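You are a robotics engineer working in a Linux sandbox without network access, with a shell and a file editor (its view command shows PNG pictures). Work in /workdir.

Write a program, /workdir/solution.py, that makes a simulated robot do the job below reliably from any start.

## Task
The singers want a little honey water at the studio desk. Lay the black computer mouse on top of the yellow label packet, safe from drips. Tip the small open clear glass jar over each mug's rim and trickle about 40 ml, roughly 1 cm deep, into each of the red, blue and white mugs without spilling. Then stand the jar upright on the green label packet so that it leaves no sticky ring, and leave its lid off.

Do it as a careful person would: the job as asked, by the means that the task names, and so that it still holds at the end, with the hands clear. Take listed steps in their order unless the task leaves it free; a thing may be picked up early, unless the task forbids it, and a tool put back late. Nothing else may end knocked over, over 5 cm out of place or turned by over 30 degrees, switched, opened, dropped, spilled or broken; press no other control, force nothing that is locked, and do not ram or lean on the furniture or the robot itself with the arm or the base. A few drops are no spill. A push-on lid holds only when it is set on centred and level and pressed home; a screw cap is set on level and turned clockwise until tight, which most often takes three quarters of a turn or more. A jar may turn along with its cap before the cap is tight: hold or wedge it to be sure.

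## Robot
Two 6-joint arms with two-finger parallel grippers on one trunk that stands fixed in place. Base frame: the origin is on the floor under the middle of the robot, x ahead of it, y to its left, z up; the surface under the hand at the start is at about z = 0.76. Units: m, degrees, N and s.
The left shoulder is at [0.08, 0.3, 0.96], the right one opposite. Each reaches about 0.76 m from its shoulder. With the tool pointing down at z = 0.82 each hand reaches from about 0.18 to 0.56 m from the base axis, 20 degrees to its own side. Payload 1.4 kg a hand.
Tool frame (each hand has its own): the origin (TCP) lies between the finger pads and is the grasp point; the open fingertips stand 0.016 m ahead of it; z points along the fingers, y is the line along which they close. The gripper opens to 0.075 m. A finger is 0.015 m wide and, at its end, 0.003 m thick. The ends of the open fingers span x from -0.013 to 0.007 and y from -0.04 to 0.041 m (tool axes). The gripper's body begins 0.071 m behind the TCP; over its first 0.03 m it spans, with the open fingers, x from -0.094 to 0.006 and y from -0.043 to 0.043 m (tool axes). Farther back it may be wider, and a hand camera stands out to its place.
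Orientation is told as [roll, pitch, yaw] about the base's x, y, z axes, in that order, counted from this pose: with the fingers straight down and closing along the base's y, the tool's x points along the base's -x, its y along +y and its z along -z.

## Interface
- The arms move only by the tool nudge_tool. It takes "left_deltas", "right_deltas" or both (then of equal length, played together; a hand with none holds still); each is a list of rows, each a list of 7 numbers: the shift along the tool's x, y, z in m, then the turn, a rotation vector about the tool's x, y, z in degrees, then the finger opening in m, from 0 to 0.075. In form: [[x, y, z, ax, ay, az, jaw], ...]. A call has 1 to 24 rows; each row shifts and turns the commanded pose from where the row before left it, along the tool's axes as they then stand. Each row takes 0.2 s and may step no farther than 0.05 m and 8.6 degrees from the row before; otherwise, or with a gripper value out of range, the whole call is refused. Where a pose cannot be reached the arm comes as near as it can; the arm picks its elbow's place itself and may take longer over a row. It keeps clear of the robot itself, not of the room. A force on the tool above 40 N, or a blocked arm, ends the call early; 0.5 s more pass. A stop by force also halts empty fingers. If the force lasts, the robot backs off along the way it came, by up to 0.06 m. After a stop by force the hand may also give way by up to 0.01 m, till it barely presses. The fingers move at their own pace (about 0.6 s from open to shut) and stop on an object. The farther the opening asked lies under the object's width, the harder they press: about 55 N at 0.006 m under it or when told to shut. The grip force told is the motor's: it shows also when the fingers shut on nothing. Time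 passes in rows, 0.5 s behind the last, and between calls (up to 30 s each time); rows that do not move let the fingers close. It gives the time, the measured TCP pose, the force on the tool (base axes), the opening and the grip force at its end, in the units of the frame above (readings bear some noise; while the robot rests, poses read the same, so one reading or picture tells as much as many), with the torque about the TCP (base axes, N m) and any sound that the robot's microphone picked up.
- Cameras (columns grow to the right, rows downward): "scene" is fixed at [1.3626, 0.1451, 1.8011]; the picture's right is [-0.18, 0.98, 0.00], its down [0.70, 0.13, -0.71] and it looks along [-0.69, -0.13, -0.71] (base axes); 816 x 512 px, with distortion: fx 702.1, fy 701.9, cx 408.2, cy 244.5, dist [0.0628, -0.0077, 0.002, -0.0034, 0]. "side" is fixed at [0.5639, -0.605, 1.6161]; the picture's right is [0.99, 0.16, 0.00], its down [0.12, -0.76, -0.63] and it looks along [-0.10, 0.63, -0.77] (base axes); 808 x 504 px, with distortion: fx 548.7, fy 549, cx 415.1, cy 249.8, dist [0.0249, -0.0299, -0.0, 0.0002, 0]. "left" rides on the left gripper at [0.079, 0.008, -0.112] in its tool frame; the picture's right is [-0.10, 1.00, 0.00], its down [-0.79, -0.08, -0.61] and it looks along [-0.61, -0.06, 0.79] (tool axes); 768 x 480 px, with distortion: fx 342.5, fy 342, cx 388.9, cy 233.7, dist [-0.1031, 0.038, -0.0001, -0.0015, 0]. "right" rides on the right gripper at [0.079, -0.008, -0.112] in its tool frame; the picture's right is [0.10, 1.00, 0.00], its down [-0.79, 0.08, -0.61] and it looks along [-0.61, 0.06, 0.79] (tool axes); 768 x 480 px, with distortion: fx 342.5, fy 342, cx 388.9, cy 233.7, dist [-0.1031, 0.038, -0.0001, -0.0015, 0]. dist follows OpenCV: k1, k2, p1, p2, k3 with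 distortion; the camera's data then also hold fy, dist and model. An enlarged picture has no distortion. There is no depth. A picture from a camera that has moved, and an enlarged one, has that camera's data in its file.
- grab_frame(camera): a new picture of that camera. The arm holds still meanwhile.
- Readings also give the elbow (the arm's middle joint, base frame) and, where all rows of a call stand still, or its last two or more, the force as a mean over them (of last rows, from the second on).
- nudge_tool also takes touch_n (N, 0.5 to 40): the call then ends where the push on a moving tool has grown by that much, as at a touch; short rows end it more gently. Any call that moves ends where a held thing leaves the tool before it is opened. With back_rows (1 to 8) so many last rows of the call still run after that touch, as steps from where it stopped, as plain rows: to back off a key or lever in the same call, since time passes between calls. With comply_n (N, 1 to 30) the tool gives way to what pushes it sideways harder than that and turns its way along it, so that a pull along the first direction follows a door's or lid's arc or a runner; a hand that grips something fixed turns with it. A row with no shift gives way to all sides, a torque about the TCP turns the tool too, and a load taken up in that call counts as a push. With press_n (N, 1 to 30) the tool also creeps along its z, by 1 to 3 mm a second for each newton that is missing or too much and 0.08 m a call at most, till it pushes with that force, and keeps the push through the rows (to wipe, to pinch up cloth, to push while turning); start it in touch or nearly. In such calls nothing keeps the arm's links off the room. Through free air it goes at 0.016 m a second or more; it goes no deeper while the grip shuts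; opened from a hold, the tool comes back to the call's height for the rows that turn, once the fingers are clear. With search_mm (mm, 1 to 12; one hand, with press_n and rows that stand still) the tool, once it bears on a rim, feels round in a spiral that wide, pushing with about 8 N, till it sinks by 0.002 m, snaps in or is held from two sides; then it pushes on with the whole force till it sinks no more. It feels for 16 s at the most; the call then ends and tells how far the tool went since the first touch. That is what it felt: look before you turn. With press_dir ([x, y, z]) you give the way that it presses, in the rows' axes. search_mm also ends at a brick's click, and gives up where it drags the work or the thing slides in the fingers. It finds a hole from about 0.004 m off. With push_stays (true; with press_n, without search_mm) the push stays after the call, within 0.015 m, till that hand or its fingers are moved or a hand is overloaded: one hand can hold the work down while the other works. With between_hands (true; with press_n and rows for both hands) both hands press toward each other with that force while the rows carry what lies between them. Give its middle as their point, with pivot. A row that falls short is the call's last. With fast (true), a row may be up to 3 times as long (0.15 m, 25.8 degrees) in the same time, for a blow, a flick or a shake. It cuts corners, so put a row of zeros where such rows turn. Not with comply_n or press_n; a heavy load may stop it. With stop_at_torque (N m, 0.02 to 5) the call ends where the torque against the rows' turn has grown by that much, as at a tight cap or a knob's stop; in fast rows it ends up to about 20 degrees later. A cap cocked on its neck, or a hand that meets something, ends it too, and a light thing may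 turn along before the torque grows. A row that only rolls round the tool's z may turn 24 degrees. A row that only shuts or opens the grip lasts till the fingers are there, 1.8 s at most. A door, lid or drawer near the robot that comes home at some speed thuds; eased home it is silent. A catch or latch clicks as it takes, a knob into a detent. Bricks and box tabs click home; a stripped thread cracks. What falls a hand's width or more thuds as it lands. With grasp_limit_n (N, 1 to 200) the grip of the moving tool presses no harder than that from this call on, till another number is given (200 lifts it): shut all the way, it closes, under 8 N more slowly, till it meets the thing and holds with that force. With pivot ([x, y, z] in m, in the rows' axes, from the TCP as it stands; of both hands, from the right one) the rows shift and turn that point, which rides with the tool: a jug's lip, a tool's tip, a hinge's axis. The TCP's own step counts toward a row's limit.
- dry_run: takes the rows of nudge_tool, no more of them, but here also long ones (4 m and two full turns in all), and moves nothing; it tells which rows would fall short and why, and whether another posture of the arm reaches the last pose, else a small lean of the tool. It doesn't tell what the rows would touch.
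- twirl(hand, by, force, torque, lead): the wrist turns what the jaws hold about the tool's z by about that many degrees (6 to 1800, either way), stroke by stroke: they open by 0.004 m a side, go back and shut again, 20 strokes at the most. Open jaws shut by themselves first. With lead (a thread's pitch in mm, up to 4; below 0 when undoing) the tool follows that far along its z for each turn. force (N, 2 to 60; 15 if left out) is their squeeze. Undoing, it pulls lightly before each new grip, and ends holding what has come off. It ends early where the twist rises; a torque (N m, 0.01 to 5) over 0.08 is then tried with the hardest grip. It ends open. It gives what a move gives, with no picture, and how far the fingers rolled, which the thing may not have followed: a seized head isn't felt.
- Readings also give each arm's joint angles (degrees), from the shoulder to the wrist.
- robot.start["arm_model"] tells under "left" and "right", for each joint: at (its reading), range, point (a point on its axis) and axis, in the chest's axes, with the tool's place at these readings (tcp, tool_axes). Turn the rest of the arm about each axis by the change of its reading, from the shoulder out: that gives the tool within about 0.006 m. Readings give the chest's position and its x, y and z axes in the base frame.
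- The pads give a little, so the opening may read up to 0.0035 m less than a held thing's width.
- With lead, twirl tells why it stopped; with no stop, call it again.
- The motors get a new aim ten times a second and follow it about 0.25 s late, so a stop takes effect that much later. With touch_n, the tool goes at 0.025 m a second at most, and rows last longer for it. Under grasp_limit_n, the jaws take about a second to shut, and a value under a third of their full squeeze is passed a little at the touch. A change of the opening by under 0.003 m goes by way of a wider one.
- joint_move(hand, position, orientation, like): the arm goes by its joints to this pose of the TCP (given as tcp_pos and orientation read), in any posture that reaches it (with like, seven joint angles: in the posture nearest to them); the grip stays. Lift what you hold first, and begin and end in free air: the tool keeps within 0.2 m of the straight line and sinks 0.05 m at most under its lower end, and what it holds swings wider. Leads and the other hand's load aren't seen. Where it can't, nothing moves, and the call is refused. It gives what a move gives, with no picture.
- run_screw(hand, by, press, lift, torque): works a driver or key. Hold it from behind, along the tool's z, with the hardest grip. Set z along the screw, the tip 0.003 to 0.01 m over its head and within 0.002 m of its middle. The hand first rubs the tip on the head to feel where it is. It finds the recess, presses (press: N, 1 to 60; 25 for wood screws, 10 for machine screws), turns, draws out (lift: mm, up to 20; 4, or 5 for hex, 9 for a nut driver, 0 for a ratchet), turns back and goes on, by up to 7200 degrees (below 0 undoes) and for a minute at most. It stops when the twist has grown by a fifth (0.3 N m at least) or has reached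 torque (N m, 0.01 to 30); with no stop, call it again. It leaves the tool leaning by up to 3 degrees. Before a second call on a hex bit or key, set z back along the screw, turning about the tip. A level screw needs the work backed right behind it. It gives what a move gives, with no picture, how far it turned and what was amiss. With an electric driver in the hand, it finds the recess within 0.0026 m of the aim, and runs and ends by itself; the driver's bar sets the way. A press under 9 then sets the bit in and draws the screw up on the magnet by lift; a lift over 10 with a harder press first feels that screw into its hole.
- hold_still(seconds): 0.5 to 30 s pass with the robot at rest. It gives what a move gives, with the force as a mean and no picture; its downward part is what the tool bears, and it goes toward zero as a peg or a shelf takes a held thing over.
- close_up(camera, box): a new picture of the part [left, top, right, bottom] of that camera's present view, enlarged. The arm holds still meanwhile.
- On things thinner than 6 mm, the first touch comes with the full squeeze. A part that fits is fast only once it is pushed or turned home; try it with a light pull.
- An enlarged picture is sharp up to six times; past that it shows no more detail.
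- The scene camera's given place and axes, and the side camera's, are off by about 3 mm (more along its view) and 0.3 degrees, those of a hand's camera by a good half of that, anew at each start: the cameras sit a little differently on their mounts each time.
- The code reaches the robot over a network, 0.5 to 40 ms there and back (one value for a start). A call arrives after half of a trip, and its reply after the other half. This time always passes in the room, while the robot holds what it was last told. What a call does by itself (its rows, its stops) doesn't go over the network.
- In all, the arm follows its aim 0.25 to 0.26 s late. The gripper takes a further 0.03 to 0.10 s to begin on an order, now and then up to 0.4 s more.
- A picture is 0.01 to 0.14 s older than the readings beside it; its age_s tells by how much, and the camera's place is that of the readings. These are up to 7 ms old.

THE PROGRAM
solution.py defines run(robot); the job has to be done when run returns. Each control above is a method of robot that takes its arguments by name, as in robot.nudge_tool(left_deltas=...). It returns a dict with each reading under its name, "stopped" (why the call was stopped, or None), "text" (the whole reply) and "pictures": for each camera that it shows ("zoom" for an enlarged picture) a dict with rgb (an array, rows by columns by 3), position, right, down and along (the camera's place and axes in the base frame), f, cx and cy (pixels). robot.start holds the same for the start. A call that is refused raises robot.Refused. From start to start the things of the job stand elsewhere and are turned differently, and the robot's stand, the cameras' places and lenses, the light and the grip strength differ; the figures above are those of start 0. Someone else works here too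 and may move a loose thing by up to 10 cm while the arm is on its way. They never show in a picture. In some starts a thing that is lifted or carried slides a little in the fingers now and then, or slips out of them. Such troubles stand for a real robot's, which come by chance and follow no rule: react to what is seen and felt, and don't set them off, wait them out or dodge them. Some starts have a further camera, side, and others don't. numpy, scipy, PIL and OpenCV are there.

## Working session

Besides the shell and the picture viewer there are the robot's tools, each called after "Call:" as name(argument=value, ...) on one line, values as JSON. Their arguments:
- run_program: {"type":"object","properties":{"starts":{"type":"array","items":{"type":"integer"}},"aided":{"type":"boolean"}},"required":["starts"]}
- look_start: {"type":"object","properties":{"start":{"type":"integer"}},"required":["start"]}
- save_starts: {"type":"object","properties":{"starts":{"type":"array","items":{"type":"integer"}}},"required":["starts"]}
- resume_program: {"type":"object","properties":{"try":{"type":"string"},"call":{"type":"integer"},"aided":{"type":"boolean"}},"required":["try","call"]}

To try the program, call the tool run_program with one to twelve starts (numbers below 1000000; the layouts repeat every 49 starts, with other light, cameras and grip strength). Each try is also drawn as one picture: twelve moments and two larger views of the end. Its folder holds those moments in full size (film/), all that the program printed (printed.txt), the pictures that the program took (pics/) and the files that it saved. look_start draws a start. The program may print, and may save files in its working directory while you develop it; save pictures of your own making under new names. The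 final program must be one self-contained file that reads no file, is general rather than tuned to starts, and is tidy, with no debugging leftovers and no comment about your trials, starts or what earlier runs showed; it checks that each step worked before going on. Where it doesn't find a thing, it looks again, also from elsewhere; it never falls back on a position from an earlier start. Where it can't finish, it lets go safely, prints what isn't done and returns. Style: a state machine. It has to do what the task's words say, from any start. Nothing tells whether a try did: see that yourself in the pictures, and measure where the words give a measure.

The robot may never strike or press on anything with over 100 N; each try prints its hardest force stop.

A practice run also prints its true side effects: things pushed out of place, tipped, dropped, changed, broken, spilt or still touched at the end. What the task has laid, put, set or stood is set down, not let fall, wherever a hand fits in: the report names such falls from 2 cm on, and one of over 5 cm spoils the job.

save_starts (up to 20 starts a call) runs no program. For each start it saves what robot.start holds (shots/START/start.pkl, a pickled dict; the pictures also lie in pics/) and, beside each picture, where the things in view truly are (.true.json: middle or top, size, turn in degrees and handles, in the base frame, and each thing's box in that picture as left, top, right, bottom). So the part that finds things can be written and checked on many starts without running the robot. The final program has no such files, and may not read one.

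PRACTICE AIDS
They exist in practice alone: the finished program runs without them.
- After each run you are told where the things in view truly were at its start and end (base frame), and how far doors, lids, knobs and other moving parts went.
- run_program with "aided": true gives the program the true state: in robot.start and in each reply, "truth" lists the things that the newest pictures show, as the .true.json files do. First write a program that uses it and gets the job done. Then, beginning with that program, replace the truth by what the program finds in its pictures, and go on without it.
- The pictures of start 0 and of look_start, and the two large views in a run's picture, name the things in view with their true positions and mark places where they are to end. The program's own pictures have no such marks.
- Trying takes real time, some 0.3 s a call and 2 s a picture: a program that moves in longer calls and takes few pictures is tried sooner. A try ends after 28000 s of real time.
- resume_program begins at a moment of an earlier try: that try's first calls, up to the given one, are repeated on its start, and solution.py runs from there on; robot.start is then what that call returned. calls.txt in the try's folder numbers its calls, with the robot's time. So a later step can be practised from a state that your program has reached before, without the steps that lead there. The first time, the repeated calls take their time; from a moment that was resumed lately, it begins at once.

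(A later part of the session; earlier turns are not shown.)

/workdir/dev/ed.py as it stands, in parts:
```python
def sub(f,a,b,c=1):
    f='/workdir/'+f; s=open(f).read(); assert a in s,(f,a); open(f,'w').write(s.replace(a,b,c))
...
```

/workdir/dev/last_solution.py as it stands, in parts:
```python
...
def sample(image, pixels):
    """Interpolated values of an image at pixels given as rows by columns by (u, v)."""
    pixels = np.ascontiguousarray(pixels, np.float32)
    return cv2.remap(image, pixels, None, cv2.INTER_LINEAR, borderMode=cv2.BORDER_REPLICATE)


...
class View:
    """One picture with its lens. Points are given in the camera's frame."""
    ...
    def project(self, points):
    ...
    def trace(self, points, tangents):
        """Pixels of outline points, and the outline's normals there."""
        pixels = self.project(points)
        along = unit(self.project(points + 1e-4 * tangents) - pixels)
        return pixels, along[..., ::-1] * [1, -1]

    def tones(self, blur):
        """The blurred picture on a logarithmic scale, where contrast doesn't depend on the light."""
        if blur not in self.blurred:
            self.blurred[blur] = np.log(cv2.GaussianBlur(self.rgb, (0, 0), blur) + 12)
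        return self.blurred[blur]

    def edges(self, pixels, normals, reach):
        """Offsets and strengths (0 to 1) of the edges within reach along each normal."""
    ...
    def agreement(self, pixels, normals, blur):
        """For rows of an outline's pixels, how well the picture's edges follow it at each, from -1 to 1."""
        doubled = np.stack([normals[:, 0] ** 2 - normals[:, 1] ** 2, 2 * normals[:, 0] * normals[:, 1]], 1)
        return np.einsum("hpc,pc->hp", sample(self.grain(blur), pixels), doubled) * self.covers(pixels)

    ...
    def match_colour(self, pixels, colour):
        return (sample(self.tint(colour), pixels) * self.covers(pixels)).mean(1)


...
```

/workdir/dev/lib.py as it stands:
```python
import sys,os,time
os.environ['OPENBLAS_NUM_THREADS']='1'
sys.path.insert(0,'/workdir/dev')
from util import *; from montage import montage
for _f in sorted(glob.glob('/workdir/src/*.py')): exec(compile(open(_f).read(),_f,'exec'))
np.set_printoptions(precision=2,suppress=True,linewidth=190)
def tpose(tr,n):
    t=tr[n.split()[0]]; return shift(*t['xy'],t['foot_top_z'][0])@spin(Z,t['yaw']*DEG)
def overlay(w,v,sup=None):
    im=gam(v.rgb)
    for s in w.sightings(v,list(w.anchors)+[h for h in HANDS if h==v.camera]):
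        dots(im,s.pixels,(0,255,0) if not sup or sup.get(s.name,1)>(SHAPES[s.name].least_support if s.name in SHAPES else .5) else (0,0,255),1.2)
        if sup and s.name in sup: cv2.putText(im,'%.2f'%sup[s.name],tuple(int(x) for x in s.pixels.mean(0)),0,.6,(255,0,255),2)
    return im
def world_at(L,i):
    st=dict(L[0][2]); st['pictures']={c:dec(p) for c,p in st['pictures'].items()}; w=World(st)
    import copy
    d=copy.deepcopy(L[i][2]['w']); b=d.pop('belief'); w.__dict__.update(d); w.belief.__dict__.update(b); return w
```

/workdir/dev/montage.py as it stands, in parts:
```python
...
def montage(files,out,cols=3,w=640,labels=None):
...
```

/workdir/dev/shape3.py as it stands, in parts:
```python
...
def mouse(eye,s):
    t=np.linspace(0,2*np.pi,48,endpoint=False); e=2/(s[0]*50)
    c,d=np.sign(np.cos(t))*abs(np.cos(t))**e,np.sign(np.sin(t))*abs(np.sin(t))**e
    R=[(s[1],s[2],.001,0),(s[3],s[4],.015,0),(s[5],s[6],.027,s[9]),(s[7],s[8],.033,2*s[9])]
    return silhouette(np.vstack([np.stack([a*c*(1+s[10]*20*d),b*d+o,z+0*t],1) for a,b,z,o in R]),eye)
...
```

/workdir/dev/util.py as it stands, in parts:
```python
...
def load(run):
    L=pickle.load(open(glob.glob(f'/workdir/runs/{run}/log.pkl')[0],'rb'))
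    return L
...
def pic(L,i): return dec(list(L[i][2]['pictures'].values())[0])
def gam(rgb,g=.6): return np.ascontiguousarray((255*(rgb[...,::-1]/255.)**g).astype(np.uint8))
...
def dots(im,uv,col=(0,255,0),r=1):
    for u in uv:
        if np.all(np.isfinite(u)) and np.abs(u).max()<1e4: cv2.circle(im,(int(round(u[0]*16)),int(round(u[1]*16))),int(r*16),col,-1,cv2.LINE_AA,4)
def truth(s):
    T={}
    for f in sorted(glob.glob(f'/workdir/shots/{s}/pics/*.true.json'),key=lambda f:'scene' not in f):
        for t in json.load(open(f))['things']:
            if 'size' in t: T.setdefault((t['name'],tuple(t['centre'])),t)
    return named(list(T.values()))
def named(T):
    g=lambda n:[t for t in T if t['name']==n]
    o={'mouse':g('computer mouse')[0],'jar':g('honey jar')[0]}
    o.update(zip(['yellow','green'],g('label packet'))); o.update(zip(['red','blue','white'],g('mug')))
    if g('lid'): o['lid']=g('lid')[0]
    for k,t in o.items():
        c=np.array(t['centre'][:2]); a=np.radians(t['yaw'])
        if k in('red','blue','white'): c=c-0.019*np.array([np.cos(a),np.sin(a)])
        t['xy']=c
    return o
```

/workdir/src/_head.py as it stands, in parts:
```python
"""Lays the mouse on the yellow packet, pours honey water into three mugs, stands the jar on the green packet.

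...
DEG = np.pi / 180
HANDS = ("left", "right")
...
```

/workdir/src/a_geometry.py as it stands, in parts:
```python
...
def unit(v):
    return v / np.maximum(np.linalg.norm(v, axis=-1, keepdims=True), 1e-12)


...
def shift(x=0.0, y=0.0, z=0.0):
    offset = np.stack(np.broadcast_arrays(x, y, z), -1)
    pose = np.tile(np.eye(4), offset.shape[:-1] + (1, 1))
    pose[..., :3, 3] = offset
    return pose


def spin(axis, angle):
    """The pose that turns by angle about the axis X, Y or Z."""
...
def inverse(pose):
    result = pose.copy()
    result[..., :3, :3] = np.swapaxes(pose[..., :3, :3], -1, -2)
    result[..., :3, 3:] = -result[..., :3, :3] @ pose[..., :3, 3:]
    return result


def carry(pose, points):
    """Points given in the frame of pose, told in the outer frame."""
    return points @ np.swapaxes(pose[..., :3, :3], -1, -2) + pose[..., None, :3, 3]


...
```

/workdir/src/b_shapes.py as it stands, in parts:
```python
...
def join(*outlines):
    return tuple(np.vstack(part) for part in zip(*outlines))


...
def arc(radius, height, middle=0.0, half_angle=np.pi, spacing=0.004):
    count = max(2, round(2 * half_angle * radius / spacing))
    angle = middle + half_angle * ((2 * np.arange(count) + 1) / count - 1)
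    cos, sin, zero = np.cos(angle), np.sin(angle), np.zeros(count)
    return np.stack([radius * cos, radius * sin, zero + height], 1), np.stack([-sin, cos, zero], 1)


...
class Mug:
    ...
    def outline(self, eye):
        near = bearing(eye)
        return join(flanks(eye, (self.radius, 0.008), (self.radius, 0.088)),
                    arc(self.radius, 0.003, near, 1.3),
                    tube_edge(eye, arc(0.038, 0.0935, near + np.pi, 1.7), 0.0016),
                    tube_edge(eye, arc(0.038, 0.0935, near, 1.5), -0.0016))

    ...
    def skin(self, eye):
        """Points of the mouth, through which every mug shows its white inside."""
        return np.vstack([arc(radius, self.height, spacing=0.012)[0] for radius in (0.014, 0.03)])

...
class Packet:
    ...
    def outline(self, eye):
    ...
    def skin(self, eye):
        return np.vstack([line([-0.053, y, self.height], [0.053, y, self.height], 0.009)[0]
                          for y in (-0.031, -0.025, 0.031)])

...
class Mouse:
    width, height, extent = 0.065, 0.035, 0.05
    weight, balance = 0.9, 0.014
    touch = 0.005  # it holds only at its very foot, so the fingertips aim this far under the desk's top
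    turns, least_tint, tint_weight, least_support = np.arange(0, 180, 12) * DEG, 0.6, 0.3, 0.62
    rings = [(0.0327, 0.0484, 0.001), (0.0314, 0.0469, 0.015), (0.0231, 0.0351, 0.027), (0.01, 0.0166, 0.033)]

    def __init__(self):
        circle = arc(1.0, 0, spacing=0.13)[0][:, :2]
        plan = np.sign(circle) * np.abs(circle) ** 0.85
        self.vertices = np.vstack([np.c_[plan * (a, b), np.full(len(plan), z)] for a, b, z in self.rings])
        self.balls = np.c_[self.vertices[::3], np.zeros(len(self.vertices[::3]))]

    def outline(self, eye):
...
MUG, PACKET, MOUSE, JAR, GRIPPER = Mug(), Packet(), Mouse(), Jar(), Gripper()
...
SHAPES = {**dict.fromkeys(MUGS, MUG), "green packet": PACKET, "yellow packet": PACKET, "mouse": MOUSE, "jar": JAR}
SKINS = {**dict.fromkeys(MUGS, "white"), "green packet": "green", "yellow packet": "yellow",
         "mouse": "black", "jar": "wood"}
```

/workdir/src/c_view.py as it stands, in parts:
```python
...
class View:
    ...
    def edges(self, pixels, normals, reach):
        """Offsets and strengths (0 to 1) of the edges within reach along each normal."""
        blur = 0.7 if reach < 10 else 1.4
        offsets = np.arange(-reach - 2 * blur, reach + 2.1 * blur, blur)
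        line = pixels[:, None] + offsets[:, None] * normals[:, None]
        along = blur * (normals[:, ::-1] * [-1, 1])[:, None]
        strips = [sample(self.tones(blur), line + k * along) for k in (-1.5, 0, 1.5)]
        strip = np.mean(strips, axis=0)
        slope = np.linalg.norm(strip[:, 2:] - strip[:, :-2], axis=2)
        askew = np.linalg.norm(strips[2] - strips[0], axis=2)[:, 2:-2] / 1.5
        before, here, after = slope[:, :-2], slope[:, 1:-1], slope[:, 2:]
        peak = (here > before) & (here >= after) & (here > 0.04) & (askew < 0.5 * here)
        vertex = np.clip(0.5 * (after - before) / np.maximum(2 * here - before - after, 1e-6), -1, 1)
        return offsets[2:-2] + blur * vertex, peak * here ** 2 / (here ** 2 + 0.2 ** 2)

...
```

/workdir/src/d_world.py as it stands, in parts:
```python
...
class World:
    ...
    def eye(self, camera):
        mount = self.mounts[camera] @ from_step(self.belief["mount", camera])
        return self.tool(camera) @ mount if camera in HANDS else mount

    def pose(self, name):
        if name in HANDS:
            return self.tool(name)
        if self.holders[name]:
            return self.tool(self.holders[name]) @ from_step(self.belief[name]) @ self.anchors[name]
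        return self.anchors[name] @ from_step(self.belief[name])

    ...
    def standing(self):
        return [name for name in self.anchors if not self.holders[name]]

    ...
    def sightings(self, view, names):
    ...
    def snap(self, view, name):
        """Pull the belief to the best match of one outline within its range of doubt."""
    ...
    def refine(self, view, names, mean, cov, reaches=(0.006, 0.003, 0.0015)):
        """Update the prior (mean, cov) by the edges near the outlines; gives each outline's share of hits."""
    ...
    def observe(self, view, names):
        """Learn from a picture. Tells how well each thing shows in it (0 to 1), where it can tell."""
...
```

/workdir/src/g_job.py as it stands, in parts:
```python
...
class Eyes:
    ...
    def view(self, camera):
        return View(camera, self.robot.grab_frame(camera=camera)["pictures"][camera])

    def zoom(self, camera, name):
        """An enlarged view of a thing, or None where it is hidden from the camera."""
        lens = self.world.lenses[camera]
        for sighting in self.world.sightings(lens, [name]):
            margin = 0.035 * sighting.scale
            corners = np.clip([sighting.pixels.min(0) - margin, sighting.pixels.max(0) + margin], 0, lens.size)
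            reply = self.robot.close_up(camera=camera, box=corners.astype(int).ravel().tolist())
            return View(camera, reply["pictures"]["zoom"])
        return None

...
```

```bash
cd /workdir/dev; cat util.py; cat > t24.py <<'E'
# features of true and false placements on logged zooms
from lib import *
import copy
def feats(w,v,name):
    S=w.sightings(v,[name])
    if not S: return None
    s=S[0]; blur=int(np.clip(round(0.001*s.scale),1,6))
    ag=view_ag=v.agreement(s.pixels[None],s.normals,blur)[0]
    col=v.match_colour(s.skin[None],SKINS[name])[0]
    out=[]
    reach=max(4.0,1.5*0.0015*s.scale); b=0.7 if reach<10 else 1.4
    offsets=np.arange(-reach-2*b,reach+2.1*b,b); line=s.pixels[:,None]+offsets[:,None]*s.normals[:,None]; along=b*(s.normals[:,::-1]*[-1,1])[:,None]
    st=[sample(v.tones(b),line+k*along) for k in(-1.5,1.5)]
    noise=np.median(np.linalg.norm(st[1]-st[0],axis=2)/1.5,axis=1)
    o,stg=v.edges(s.pixels,s.normals,reach); here=0.2*np.sqrt(stg/(1-stg))
    sigma=max(0.8,0.3*0.0015*s.scale,0.0004*s.roughness*s.scale)
    for k in (0,2,2.5,3):
        out.append(np.mean(((here>k*noise[:,None])*stg*np.exp(-.5*(o/sigma)**2)).sum(1)>0.04))
    return [*out,ag.mean(),col,s.share,np.median(noise)]
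TN={'mouse':'computer mouse','jar':'honey jar','green packet':'label packet','yellow packet':'label packet'}
rng=np.random.default_rng(0); R=[]
for run in sys.argv[2:]:
    L=load(run); truth={}
    for i,(n,k,r) in enumerate(L):
        if r.get('truth'):
            T={}
            for x in r['truth']: T.setdefault(x['name'],[]).append(x.get('centre'))
            for kk,vv in T.items(): truth[kk]=vv if kk in('computer mouse','honey jar') else (truth.get(kk,[])[-12:]+vv)
        if n not in('close_up','grab_frame') or 'w' not in r: continue
        if n=='grab_frame' and rng.random()>.25: continue
        v=View(k['camera'],pic(L,i)); w0=world_at(L,i)
        names=[s.name for s in w0.sightings(v,w0.standing()) if s.share>.6]
        if n=='close_up':
            names=sorted(names,key=lambda nm:np.linalg.norm(w0.sightings(v,[nm])[0].pixels.mean(0)-v.size/2))[:1]
        if not names: continue
        w=world_at(L,i); sup=w.observe(v,names)
        for nm in names:
            if nm not in sup: continue
            d=min([np.linalg.norm(np.array(c[:2])-w0.pose(nm)[:2,3]) for c in truth.get(TN.get(nm,'mug'),[]) if c]+[9])
            w2=w
            if sup[nm]<=SHAPES[nm].least_support:
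                w2=world_at(L,i); m,c=w2.belief.mean.copy(),w2.belief.cov.copy()
                if n=='grab_frame': w2.belief.mean,w2.belief.cov=w.belief.mean.copy(),w.belief.cov.copy(); m,c=w2.belief.mean.copy(),w2.belief.cov.copy()
                w2.snap(v,nm); w2.refine(v,[nm],m,c)
            f=feats(w2,v,nm)
            if f: R.append((run,i,n[0],k['camera'],nm,d,sup[nm],*f))
        if n=='close_up':
            nm=names[0]
            for rep in range(2):
                w=world_at(L,i); a=rng.uniform(0,6.3); dd=rng.uniform(.015,.04)
                if w.belief.cov[w.belief.slots[nm].start,w.belief.slots[nm].start]>.008**2: w.observe(v,[nm])
                w.anchors[nm]=shift(dd*np.cos(a),dd*np.sin(a))@w.anchors[nm]
                m,c=w.belief.mean.copy(),w.belief.cov.copy(); w.snap(v,nm); s=w.refine(v,[nm],m,c).get(nm)
                f=feats(w,v,nm)
                if f and s is not None and f[-2]>.6: R.append((run,i,'x',k['camera'],nm,dd,s,*f))
pickle.dump(R,open(sys.argv[1],'wb'))
E
A=$(cd ../runs; ls -d 01[678]_* | awk 'NR%2==0'); B=$(cd ../runs; ls -d 01[678]_* | awk 'NR%2==1'); time (python3 t24.py /tmp/a.pkl $A & python3 t24.py /tmp/b.pkl $B; wait)
```

```text
import pickle,cv2,numpy as np,glob,json
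def load(run):
    L=pickle.load(open(glob.glob(f'/workdir/runs/{run}/log.pkl')[0],'rb'))
    return L
def dec(p):
    p=dict(p); p['rgb']=cv2.imdecode(p['jpg'],1)[...,::-1].copy(); return p
def pic(L,i): return dec(list(L[i][2]['pictures'].values())[0])
def gam(rgb,g=.6): return np.ascontiguousarray((255*(rgb[...,::-1]/255.)**g).astype(np.uint8))
def poly(im,uv,col=(0,255,0),closed=True):
    uv=np.asarray(uv); 
    if np.all(np.isfinite(uv)) and np.abs(uv).max()<1e5: cv2.polylines(im,[np.round(uv*16).astype(np.int32)],closed,col,1,cv2.LINE_AA,4)
def dots(im,uv,col=(0,255,0),r=1):
    for u in uv:
        if np.all(np.isfinite(u)) and np.abs(u).max()<1e4: cv2.circle(im,(int(round(u[0]*16)),int(round(u[1]*16))),int(r*16),col,-1,cv2.LINE_AA,4)
def truth(s):
    T={}
    for f in sorted(glob.glob(f'/workdir/shots/{s}/pics/*.true.json'),key=lambda f:'scene' not in f):
        for t in json.load(open(f))['things']:
            if 'size' in t: T.setdefault((t['name'],tuple(t['centre'])),t)
    return named(list(T.values()))
def named(T):
    g=lambda n:[t for t in T if t['name']==n]
    o={'mouse':g('computer mouse')[0],'jar':g('honey jar')[0]}
    o.update(zip(['yellow','green'],g('label packet'))); o.update(zip(['red','blue','white'],g('mug')))
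    if g('lid'): o['lid']=g('lid')[0]
    for k,t in o.items():
        c=np.array(t['centre'][:2]); a=np.radians(t['yaw'])
        if k in('red','blue','white'): c=c-0.019*np.array([np.cos(a),np.sin(a)])
        t['xy']=c
    return o
real	6m34.546s
user	12m48.956s
sys	0m4.645s
```

```bash
cd /workdir/dev; ls -la /tmp/a.pkl /tmp/b.pkl; cat > t25.py <<'E'
import pickle,numpy as np
np.set_printoptions(precision=2,suppress=True,linewidth=190)
R=pickle.load(open('/tmp/a.pkl','rb'))+pickle.load(open('/tmp/b.pkl','rb'))
kind=lambda n:n.split()[-1]
for k in('mouse','jar','mug','packet'):
    print('==',k,'  cols: sup, k0, k2, k2.5, k3, agree, colour')
    for lab,sel,qs in(('zoom true',lambda r:r[2]=='c' and r[5]<(.03 if k=='mug' else .012),(0,2,10,50)),('zoom false',lambda r:r[2]=='c' and r[5]>.05,(50,90,100)),('shifted',lambda r:r[2]=='x',(50,90,98,100)),('grab true',lambda r:r[2]=='g' and r[5]<(.03 if k=='mug' else .012),(2,10,50))):
        F=np.array([r[6:13] for r in R if kind(r[4])==k and sel(r)])
        if len(F):
            for q in qs: print(f'{lab:10s} n={len(F)} q{q}',np.percentile(F,q,axis=0))
E
python3 t25.py
```

```text
-rw-r--r-- 1 agent agent 307173 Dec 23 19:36 /tmp/a.pkl
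-rw-r--r-- 1 agent agent 311034 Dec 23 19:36 /tmp/b.pkl
== mouse   cols: sup, k0, k2, k2.5, k3, agree, colour
zoom true  n=107 q0 [0.54 0.54 0.54 0.54 0.41 0.06 0.62]
zoom true  n=107 q2 [0.58 0.58 0.58 0.56 0.48 0.07 0.64]
zoom true  n=107 q10 [0.67 0.68 0.66 0.62 0.56 0.14 0.77]
zoom true  n=107 q50 [0.85 0.81 0.76 0.74 0.68 0.22 0.89]
zoom false n=75 q50 [0.58 0.58 0.46 0.42 0.36 0.12 0.62]
zoom false n=75 q90 [0.83 0.82 0.64 0.57 0.52 0.31 1.  ]
zoom false n=75 q100 [0.97 0.95 0.9  0.84 0.79 0.45 1.  ]
shifted    n=375 q50 [0.4  0.38 0.35 0.29 0.24 0.05 0.5 ]
shifted    n=375 q90 [0.68 0.67 0.55 0.49 0.46 0.18 0.85]
shifted    n=375 q98 [0.78 0.76 0.72 0.69 0.66 0.27 1.  ]
shifted    n=375 q100 [0.94 0.92 0.85 0.81 0.75 0.3  1.  ]
grab true  n=91 q2 [0.71 0.53 0.53 0.53 0.53 0.32 0.3 ]
grab true  n=91 q10 [0.79 0.67 0.66 0.64 0.62 0.41 0.47]
grab true  n=91 q50 [0.92 0.81 0.79 0.78 0.75 0.58 0.82]
== jar   cols: sup, k0, k2, k2.5, k3, agree, colour
zoom true  n=98 q0 [0.91 0.9  0.9  0.89 0.86 0.46 0.04]
zoom true  n=98 q2 [0.92 0.91 0.9  0.89 0.88 0.47 0.1 ]
zoom true  n=98 q10 [0.93 0.92 0.91 0.9  0.89 0.51 0.26]
zoom true  n=98 q50 [0.96 0.96 0.94 0.93 0.93 0.55 0.54]
zoom false n=41 q50 [0.37 0.35 0.29 0.27 0.25 0.12 0.95]
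zoom false n=41 q90 [0.54 0.47 0.46 0.43 0.41 0.17 1.  ]
zoom false n=41 q100 [0.57 0.53 0.51 0.48 0.48 0.34 1.  ]
shifted    n=285 q50 [0.23 0.22 0.18 0.16 0.15 0.02 0.8 ]
shifted    n=285 q90 [0.46 0.43 0.39 0.37 0.34 0.16 0.99]
shifted    n=285 q98 [0.57 0.53 0.48 0.47 0.46 0.24 1.  ]
shifted    n=285 q100 [0.68 0.95 0.94 0.94 0.93 0.55 1.  ]
grab true  n=110 q2 [0.75 0.71 0.67 0.65 0.61 0.38 0.05]
grab true  n=110 q10 [0.78 0.78 0.73 0.69 0.65 0.43 0.15]
grab true  n=110 q50 [0.84 0.84 0.8  0.77 0.74 0.52 0.56]
== mug   cols: sup, k0, k2, k2.5, k3, agree, colour
zoom true  n=357 q0 [0.82 0.78 0.78 0.77 0.77 0.47 0.13]
zoom true  n=357 q2 [0.86 0.85 0.83 0.82 0.82 0.52 0.31]
zoom true  n=357 q10 [0.9  0.89 0.88 0.88 0.87 0.57 0.69]
zoom true  n=357 q50 [0.98 0.97 0.96 0.96 0.96 0.65 1.  ]
zoom false n=2 q50 [0.23 0.21 0.21 0.2  0.2  0.13 0.99]
zoom false n=2 q90 [0.28 0.25 0.25 0.24 0.22 0.15 1.  ]
zoom false n=2 q100 [0.29 0.26 0.26 0.25 0.23 0.15 1.  ]
shifted    n=679 q50 [0.14 0.13 0.11 0.1  0.07 0.01 0.63]
shifted    n=679 q90 [0.3  0.28 0.25 0.22 0.19 0.09 0.84]
shifted    n=679 q98 [0.41 0.38 0.34 0.3  0.27 0.16 1.  ]
shifted    n=679 q100 [0.55 0.67 0.66 0.65 0.65 0.52 1.  ]
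grab true  n=368 q2 [0.62 0.6  0.58 0.57 0.55 0.44 0.  ]
grab true  n=368 q10 [0.71 0.71 0.69 0.67 0.66 0.54 0.32]
grab true  n=368 q50 [0.88 0.87 0.86 0.85 0.84 0.71 0.94]
== packet   cols: sup, k0, k2, k2.5, k3, agree, colour
zoom true  n=156 q0 [0.36 0.33 0.31 0.29 0.28 0.11 0.08]
zoom true  n=156 q2 [0.88 0.88 0.88 0.88 0.88 0.55 0.4 ]
zoom true  n=156 q10 [0.98 0.98 0.98 0.97 0.96 0.72 0.69]
zoom true  n=156 q50 [1.   0.99 0.99 0.99 0.99 0.76 1.  ]
zoom false n=3 q50 [0.4  0.37 0.34 0.33 0.32 0.12 0.54]
zoom false n=3 q90 [0.41 0.38 0.36 0.34 0.34 0.15 0.75]
zoom false n=3 q100 [0.42 0.38 0.36 0.34 0.34 0.16 0.81]
shifted    n=297 q50 [0.28 0.21 0.2  0.19 0.19 0.05 0.16]
shifted    n=297 q90 [0.53 0.39 0.37 0.36 0.36 0.19 0.67]
shifted    n=297 q98 [0.65 0.56 0.55 0.55 0.55 0.33 0.85]
shifted    n=297 q100 [0.85 0.66 0.65 0.64 0.64 0.47 0.92]
grab true  n=156 q2 [0.57 0.56 0.55 0.53 0.51 0.36 0.17]
grab true  n=156 q10 [0.83 0.81 0.8  0.8  0.79 0.66 0.55]
grab true  n=156 q50 [0.95 0.95 0.94 0.93 0.92 0.82 0.94]
```

```bash
cd /workdir/dev; python3 - <<'E'
import json,glob
S=set()
for f in glob.glob('/workdir/shots/*/pics/*scene.true.json'):
    for t in json.load(open(f))['things']:
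        if t['name']=='computer mouse': S.add(tuple(t['size']))
print(S)
E
cat > t26.py <<'E'
from lib import *
R=pickle.load(open('/tmp/a.pkl','rb'))+pickle.load(open('/tmp/b.pkl','rb'))
D=[]; runs=sorted({r[0] for r in R})
for run in runs:
    L=load(run)
    for r in R:
        if r[0]==run and r[4]=='mouse' and r[5]<.012 and (r[2]=='c' or r[2]=='g' and r[3] in HANDS) and r[13]>.9:
            i=r[1]; w=world_at(L,i); p=pic(L,i); v=View(r[3],p)
            if r[2]=='g': w.observe(v,w.standing())
            else:
                m,c=w.belief.mean.copy(),w.belief.cov.copy(); w.snap(v,'mouse'); w.refine(v,['mouse'],m,c)
            D.append((run,i,r[3],p,inverse(w.eye(r[3]))@w.pose('mouse')))
pickle.dump(D,open('/tmp/mouse.pkl','wb')); print(len(D),sum(d[2] in HANDS for d in D))
ims=[]
for run,i,c,p,loc in D[::len(D)//12][:12]:
    v=View(c,p); px=v.project(carry(loc,MOUSE.outline(inverse(loc)[:3,3])[0])); im=gam(v.rgb); dots(im,px)
    m=px.mean(0).astype(int); h=int(np.ptp(px,axis=0).max()*.62); im=cv2.copyMakeBorder(im,400,400,400,400,0); ims.append(im[400+m[1]-h:400+m[1]+h,400+m[0]-h:400+m[0]+h])
montage(ims,'/workdir/out/m1.png',4,360,[f'{d[0]} {d[2]}' for d in D[::len(D)//12][:12]])
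E
python3 t26.py
```

```text
{(0.066, 0.097, 0.035)}
153 56
```

View /workdir/out/m1.png

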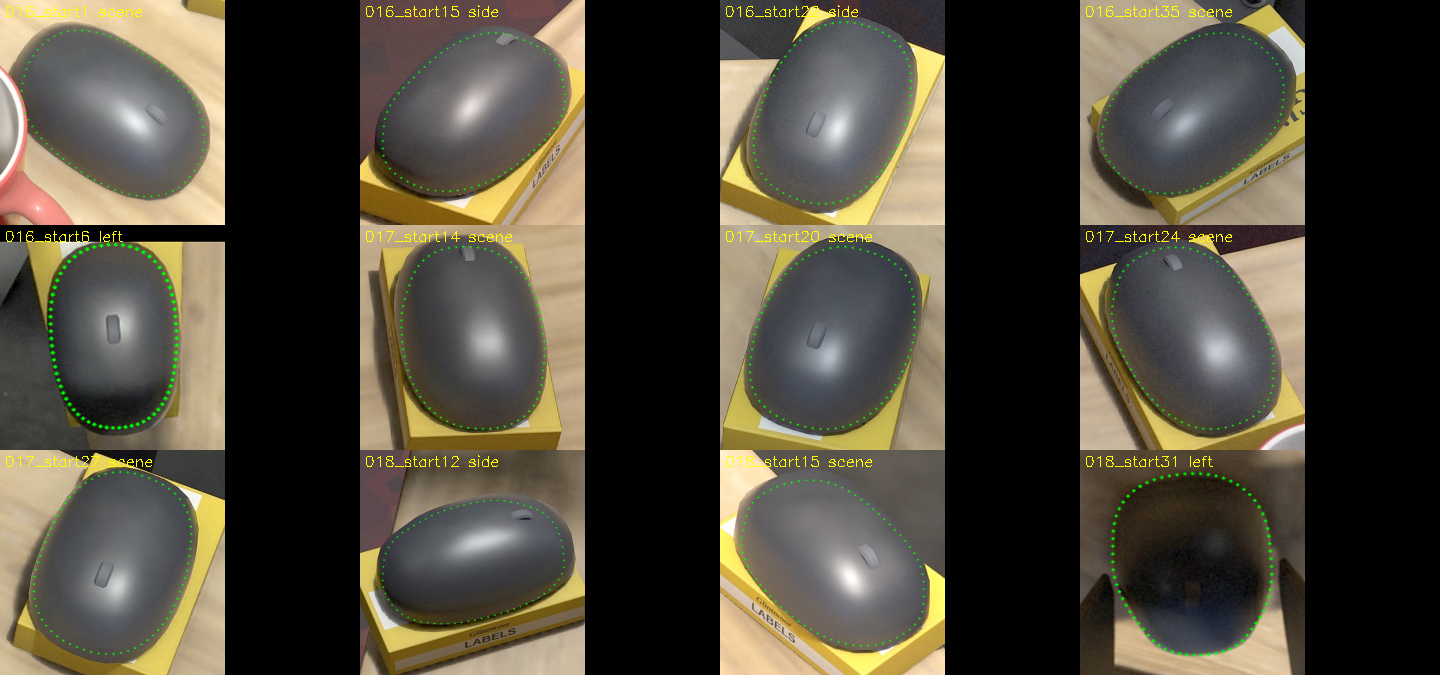

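```bash
cd /workdir/dev; cat > t27.py <<'E'
from lib import *
from scipy.optimize import least_squares
D=pickle.load(open('/tmp/mouse.pkl','rb'))
E=[]
for run,i,c,p,loc in D:
    v=View(c,p); P,T=MOUSE.outline(inverse(loc)[:3,3]); px,n=v.trace(carry(loc,P),T@loc[:3,:3].T); sc=v.focal[0]/np.linalg.norm(loc[:3,3])
    o,s=v.edges(px,n,max(4,.005*sc)); k=s.argmax(1); ok=s.max(1)>.3; off=o[np.arange(len(k)),k]
    if ok.mean()>.6:
        q=(px+n*off[:,None])[ok]
        K=np.array([[v.focal[0],0,v.centre[0]],[0,v.focal[1],v.centre[1]],[0,0,1]])
        xy=cv2.undistortPointsIter(q[:,None],K,np.array(v.distortion,float),None,None,(3,30,1e-6))[:,0]
        E.append((c,loc,xy))
print(len(E))
circle=arc(1.0,0,spacing=0.13)[0][:,:2]
def verts(x):
    r=x[:12].reshape(4,3)/1000; plan=np.sign(circle)*np.abs(circle)**x[12]
    return np.vstack([np.c_[plan*(a,b),np.full(len(plan),z)] for a,b,z in r])
def res(V,loc,xy):
    L=carry(loc,V); f=L[:,:2]/L[:,2:]; h=f[cv2.convexHull(np.float32(1000*(f-f.mean(0))),returnPoints=False).ravel()]
    t=unit(np.roll(h,-1,0)-h); n=t[:,::-1]*[1,-1]; n*=np.sign(((h-h.mean(0))*n).sum(1))[:,None]
    return (xy@n.T-(h*n).sum(1)).max(1)*L[:,2].mean()*1000
x=np.r_[np.ravel(MOUSE.rings)*1000,.85]; x0=x.copy(); U=[np.zeros(4) for _ in E]
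mv=lambda u:shift(u[0]/1000,u[1]/1000,u[3]/1000)@spin(Z,u[2]*DEG)
for it in range(6):
    V=verts(x)
    U=[least_squares(lambda u:np.r_[res(V,loc@mv(u),xy),u[3]*1.0],u,loss='soft_l1',f_scale=.5,diff_step=None).x for (c,loc,xy),u in zip(E,U)]
    f=lambda x:np.r_[np.concatenate([res(verts(x),loc@mv(u),xy) for (c,loc,xy),u in zip(E,U)]),(x-x0)*.3]
    r=f(x); print(np.percentile(np.abs(r),[50,90]),r.mean())
    x=least_squares(f,x,loss='soft_l1',f_scale=.5,max_nfev=6).x; print(x)
for cam in('scene','side','left','right'):
    r=[res(verts(x),loc@mv(u),xy) for (c,loc,xy),u in zip(E,U) if c==cam]
    if r: r=np.concatenate(r); print(cam,np.percentile(r,[5,25,50,75,95]),np.mean([u for (c,_,_),u in zip(E,U) if c==cam],0))
E
python3 t27.py
```

```text
153
[0.49 1.49] 0.19557352385830779
[32.12 48.39  0.86 30.91 47.59 14.69 23.94 37.44 25.83 10.5  20.41 32.78  0.79]
[0.31 1.17] 0.14914159364396173
[32.14 48.67  0.87 30.97 47.98 14.51 24.65 38.43 25.35 11.93 20.68 32.63  0.78]
[0.3  1.15] 0.14548726019777541
[32.25 48.92  0.89 31.09 48.26 14.46 24.94 38.77 25.31 12.26 20.83 32.68  0.78]
[0.3  1.14] 0.14422518049331476
[32.37 49.15  0.91 31.23 48.5  14.47 25.13 38.98 25.38 12.42 21.04 32.76  0.78]
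[0.29 1.14] 0.143311272979438
[32.49 49.38  0.93 31.36 48.71 14.51 25.27 39.14 25.48 12.42 21.14 32.89  0.78]
[0.3  1.14] 0.1429877414149228
[32.63 49.59  0.94 31.49 48.91 14.57 25.4  39.31 25.58 12.47 21.25 33.02  0.78]
scene [-0.66 -0.14  0.05  0.29  1.01] [ 6.98 -1.69 -0.24 29.02]
side [-2.42 -0.17  0.08  0.47  1.61] [ 23.   -19.08   0.67  34.32]
left [-2.21 -0.45 -0.13  0.19  1.3 ] [0.32 2.14 0.51 3.61]
right [-0.87 -0.33 -0.11  0.15  0.98] [-8.71 -1.28 -0.73  5.47]
```

```bash
cd /workdir/dev; sed -i 's#shift(u\[0\]/1000,u\[1\]/1000,u\[3\]/1000)#shift(u[0]/1000,u[1]/1000,0)#' t27.py; python3 t27.py
```

```text
153
[1.44 4.9 ] 1.8979813581157805
[33.44 48.62  0.58 30.98 50.1  18.97 24.56 38.9  28.98  2.22 15.57 34.72  0.81]
[0.58 2.05] 0.2827945372524132
[33.52 49.28  0.98 31.54 50.85 17.87 26.12 41.33 27.49 -2.68 17.45 36.07  0.78]
[0.48 1.78] 0.01706074054121759
[33.52 49.83  1.27 31.86 51.01 17.2  26.55 41.72 27.11 -9.75 21.79 34.44  0.78]
[0.45 1.69] -0.052632078992703314
[ 33.51  50.25   1.45  32.01  50.97  16.9   26.68  41.5   27.06 -12.3   23.22  33.88   0.78]
[0.43 1.64] -0.08118501888845923
[ 33.5   50.56   1.55  32.1   50.93  16.66  26.86  41.39  26.91 -12.88  23.22  33.84   0.78]
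[0.41 1.61] -0.09638233294479333
[ 33.5   50.79   1.59  32.17  50.88  16.49  26.9   41.24  26.87 -13.07  23.14  33.83   0.77]
scene [-0.67 -0.11  0.16  0.49  1.14] [ 0.26 -0.18 -0.12  0.  ]
side [-2.06 -0.05  0.3   0.74  1.88] [ 1.29 -1.27  0.31  0.  ]
left [-3.55 -1.18 -0.4   0.09  1.17] [-0.18  0.23 -0.27  0.  ]
right [-1.82 -0.72 -0.29  0.08  0.88] [-3.1  -0.44 -0.82  0.  ]
```

```bash
cd /workdir/dev; cat ed.py; python3 - <<'E'
import re
f='/workdir/src/b_shapes.py'; s=open(f).read()
s=s.replace("[(0.0327, 0.0484, 0.001), (0.0314, 0.0469, 0.015), (0.0231, 0.0351, 0.027), (0.01, 0.0166, 0.033)]","[(0.0335, 0.0508, 0.001), (0.0322, 0.0509, 0.0165), (0.0269, 0.0412, 0.027), (0.013, 0.023, 0.0338)]").replace("** 0.85","** 0.77")
open(f,'w').write(s)
s=open('t24.py').read()
s=s.replace("        if not names: continue\n","        if not names or (os.environ.get('ONLY') and os.environ['ONLY'] not in names): continue\n")
open('t24.py','w').write(s)
E
cp /tmp/a.pkl /tmp/a0.pkl; cp /tmp/b.pkl /tmp/b0.pkl; export ONLY=mouse; A=$(cd ../runs; ls -d 01[678]_* | awk 'NR%2==0'); B=$(cd ../runs; ls -d 01[678]_* | awk 'NR%2==1'); time (python3 t24.py /tmp/a.pkl $A & python3 t24.py /tmp/b.pkl $B; wait); python3 t25.py | head -15
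```

```text
def sub(f,a,b,c=1):
    f='/workdir/'+f; s=open(f).read(); assert a in s,(f,a); open(f,'w').write(s.replace(a,b,c))
def span(f,a,z,b):
    f='/workdir/'+f; s=open(f).read(); i=s.index(a); j=s.index(z,i) if z else len(s); open(f,'w').write(s[:i]+b+s[j:])
== mouse   cols: sup, k0, k2, k2.5, k3, agree, colour
zoom true  n=106 q0 [0.93 0.9  0.9  0.88 0.86 0.36 0.53]
zoom true  n=106 q2 [0.94 0.95 0.93 0.93 0.92 0.46 0.62]
zoom true  n=106 q10 [0.98 0.97 0.97 0.97 0.96 0.52 0.78]
zoom true  n=106 q50 [1.   1.   1.   1.   1.   0.68 0.86]
zoom false n=79 q50 [0.62 0.61 0.46 0.42 0.35 0.12 0.57]
zoom false n=79 q90 [0.85 0.82 0.63 0.56 0.51 0.24 1.  ]
zoom false n=79 q100 [0.98 0.97 0.95 0.94 0.94 0.44 1.  ]
shifted    n=372 q50 [0.4  0.38 0.33 0.28 0.21 0.03 0.46]
shifted    n=372 q90 [0.69 0.68 0.54 0.47 0.43 0.23 0.82]
shifted    n=372 q98 [0.85 0.81 0.72 0.67 0.63 0.32 1.  ]
shifted    n=372 q100 [1.   1.   1.   1.   1.   0.71 1.  ]
grab true  n=86 q2 [0.82 0.79 0.76 0.76 0.73 0.34 0.14]
grab true  n=86 q10 [0.92 0.88 0.85 0.82 0.8  0.53 0.35]
grab true  n=86 q50 [0.97 0.97 0.96 0.95 0.93 0.74 0.7 ]
real	2m31.492s
user	4m1.972s
sys	0m1.534s
```

```bash
cd /workdir/dev; python3 - <<'E'
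from ed import *
sub('src/c_view.py',"        peak = (here > before) & (here >= after) & (here > 0.04) & (askew < 0.5 * here)\n",
"        noise = np.maximum(askew, np.median(askew, axis=1, keepdims=True))\n        peak = (here > before) & (here >= after) & (here > 0.04) & (here > 2 * noise)\n")
sub('src/b_shapes.py',"np.arange(0, 180, 12) * DEG, 0.6, 0.3, 0.62","np.arange(0, 180, 12) * DEG, 0.6, 0.3, 0.72")
E
python3 - <<'E'
from lib import *
R=pickle.load(open('/tmp/a.pkl','rb'))+pickle.load(open('/tmp/b.pkl','rb'))
F=sorted([r for r in R if r[4]=='mouse' and r[2]=='c' and r[5]>.05],key=lambda r:-r[8])[:9]; ims=[]
for r in F:
    print(r[:5],np.array(r[5:])); L=load(r[0]); i=r[1]; w=world_at(L,i); v=View(r[3],pic(L,i)); s=w.observe(v,['mouse']); ims.append(overlay(w,v,s))
montage(ims,'/workdir/out/m1.png',3,450,[r[1] for r in F])
E
```

```text
('016_start9', 26, 'c', 'side', 'mouse') [0.07 0.98 0.97 0.95 0.94 0.94 0.42 0.47 0.86 0.03]
('016_start9', 38, 'c', 'side', 'mouse') [0.07 0.79 0.89 0.77 0.62 0.53 0.12 0.34 0.65 0.04]
('016_start9', 30, 'c', 'side', 'mouse') [0.06 0.87 0.85 0.75 0.72 0.72 0.33 0.31 0.83 0.04]
('016_start9', 34, 'c', 'side', 'mouse') [0.07 0.92 0.82 0.69 0.61 0.57 0.17 0.37 0.68 0.04]
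('018_start15', 253, 'c', 'right', 'mouse') [0.61 0.83 0.83 0.65 0.51 0.36 0.05 0.93 1.   0.06]
('016_start9', 42, 'c', 'side', 'mouse') [0.07 0.85 0.73 0.65 0.52 0.5  0.12 0.34 0.67 0.04]
('018_start15', 158, 'c', 'right', 'mouse') [0.61 0.86 0.83 0.64 0.47 0.35 0.1  0.82 1.   0.06]
('018_start15', 217, 'c', 'left', 'mouse') [0.54 0.68 0.71 0.63 0.55 0.51 0.2  0.55 0.68 0.02]
('018_start15', 249, 'c', 'left', 'mouse') [0.54 0.68 0.67 0.63 0.53 0.49 0.23 0.58 0.68 0.03]
```

View /workdir/out/m1.png

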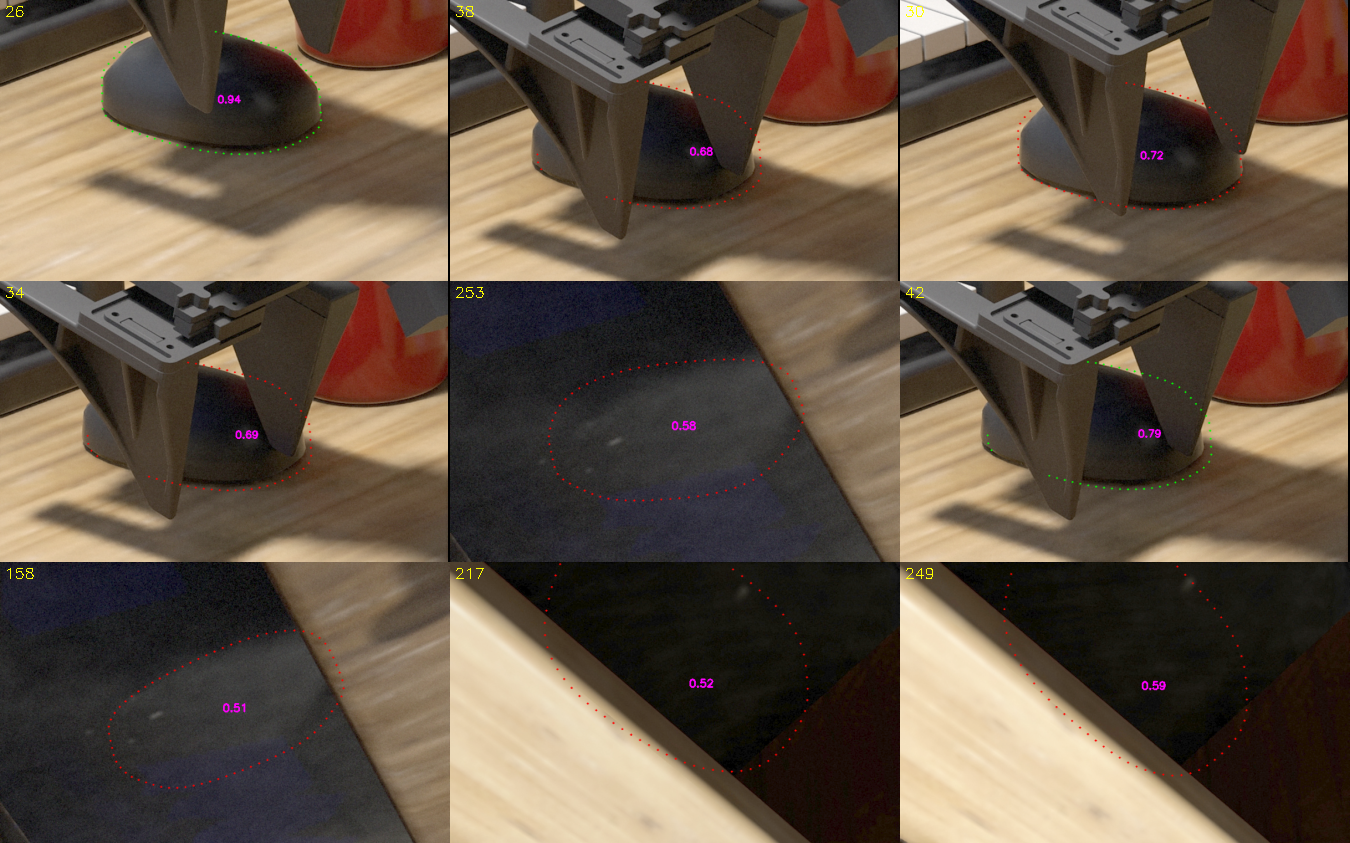

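```bash
cd /workdir/dev; cat > t28.py <<'E'
# replay hand views: new supports against the printed ones
from lib import *
import re
AB=dict(zip('1 2 3 g y m j'.split(),SHAPES)); R=[]
for run in sys.argv[2:]:
    L=load(run); state=''
    for l in open(f'/workdir/runs/{run}/printed.txt'):
        if l.startswith('=='): state=' '.join(l.split()[1:2]+l.split()[4:5])
        m=re.match(r'\s+(\d+) g (le|ri) (.*)',l)
        if not m: continue
        i=int(m[1]); old={AB[a]:int(b)/100 for a,b in re.findall(r'(\w):(\d+)',m[3])}
        if not old: continue
        w=world_at(L,i); v=View(L[i][1]['camera'],pic(L,i)); new=w.observe(v,w.standing())
        R+=[(run,i,state,n,old.get(n,np.nan),new.get(n,np.nan)) for n in {*old,*new}]
pickle.dump(R,open(sys.argv[1],'wb'))
E
A=$(cd ../runs; ls -d 01[678]_* | grep -v -e 016_start9 -e 018_start15 | awk 'NR%2==0'); B=$(cd ../runs; ls -d 01[678]_* | grep -v -e 016_start9 -e 018_start15| awk 'NR%2==1'); time (python3 t28.py /tmp/c.pkl $A & python3 t28.py /tmp/d.pkl $B; wait)
cat > t29.py <<'E'
from lib import *
R=pickle.load(open('/tmp/c.pkl','rb'))+pickle.load(open('/tmp/d.pkl','rb'))
for k in('mouse','jar','mug','packet'):
    S=[r for r in R if r[3].endswith(k)]; A=np.array([r[4:] for r in S]); t=SHAPES[S[0][3]].least_support
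    print(k,len(S),'old rej',(A[:,0]<=min(t,.62 if k=='mouse' else 1)).sum(),'new rej',(A[:,1]<=t).sum(),np.nanpercentile(A,[1,5,50],axis=0).T)
    if k in('mouse','jar'):
        for r in S:
            if r[5]<=t+.06 and r[2].endswith(k): print('   ',r[:3],np.array(r[4:]))
E
python3 t29.py
```

```text
mouse 402 old rej 3 new rej 5 [[0.64 0.7  0.9 ]
 [0.72 0.79 0.95]]
    ('016_start15', 35, 'take mouse') [0.77 0.62]
    ('016_start19', 23, 'take mouse') [0.8  0.75]
jar 421 old rej 2 new rej 4 [[0.65 0.72 0.84]
 [0.63 0.69 0.81]]
    ('016_start19', 65, 'take jar') [0.68 0.59]
    ('016_start22', 65, 'take jar') [0.77 0.67]
    ('016_start22', 69, 'take jar') [0.68 0.68]
    ('018_start19', 64, 'take jar') [0.7  0.62]
    ('018_start8', 100, 'take jar') [0.74 0.67]
mug 1406 old rej 61 new rej 77 [[0.55 0.63 0.86]
 [0.52 0.62 0.84]]
packet 756 old rej 24 new rej 22 [[0.7  0.81 0.95]
 [0.69 0.8  0.95]]
real	4m37.123s
user	9m2.684s
sys	0m1.174s
```

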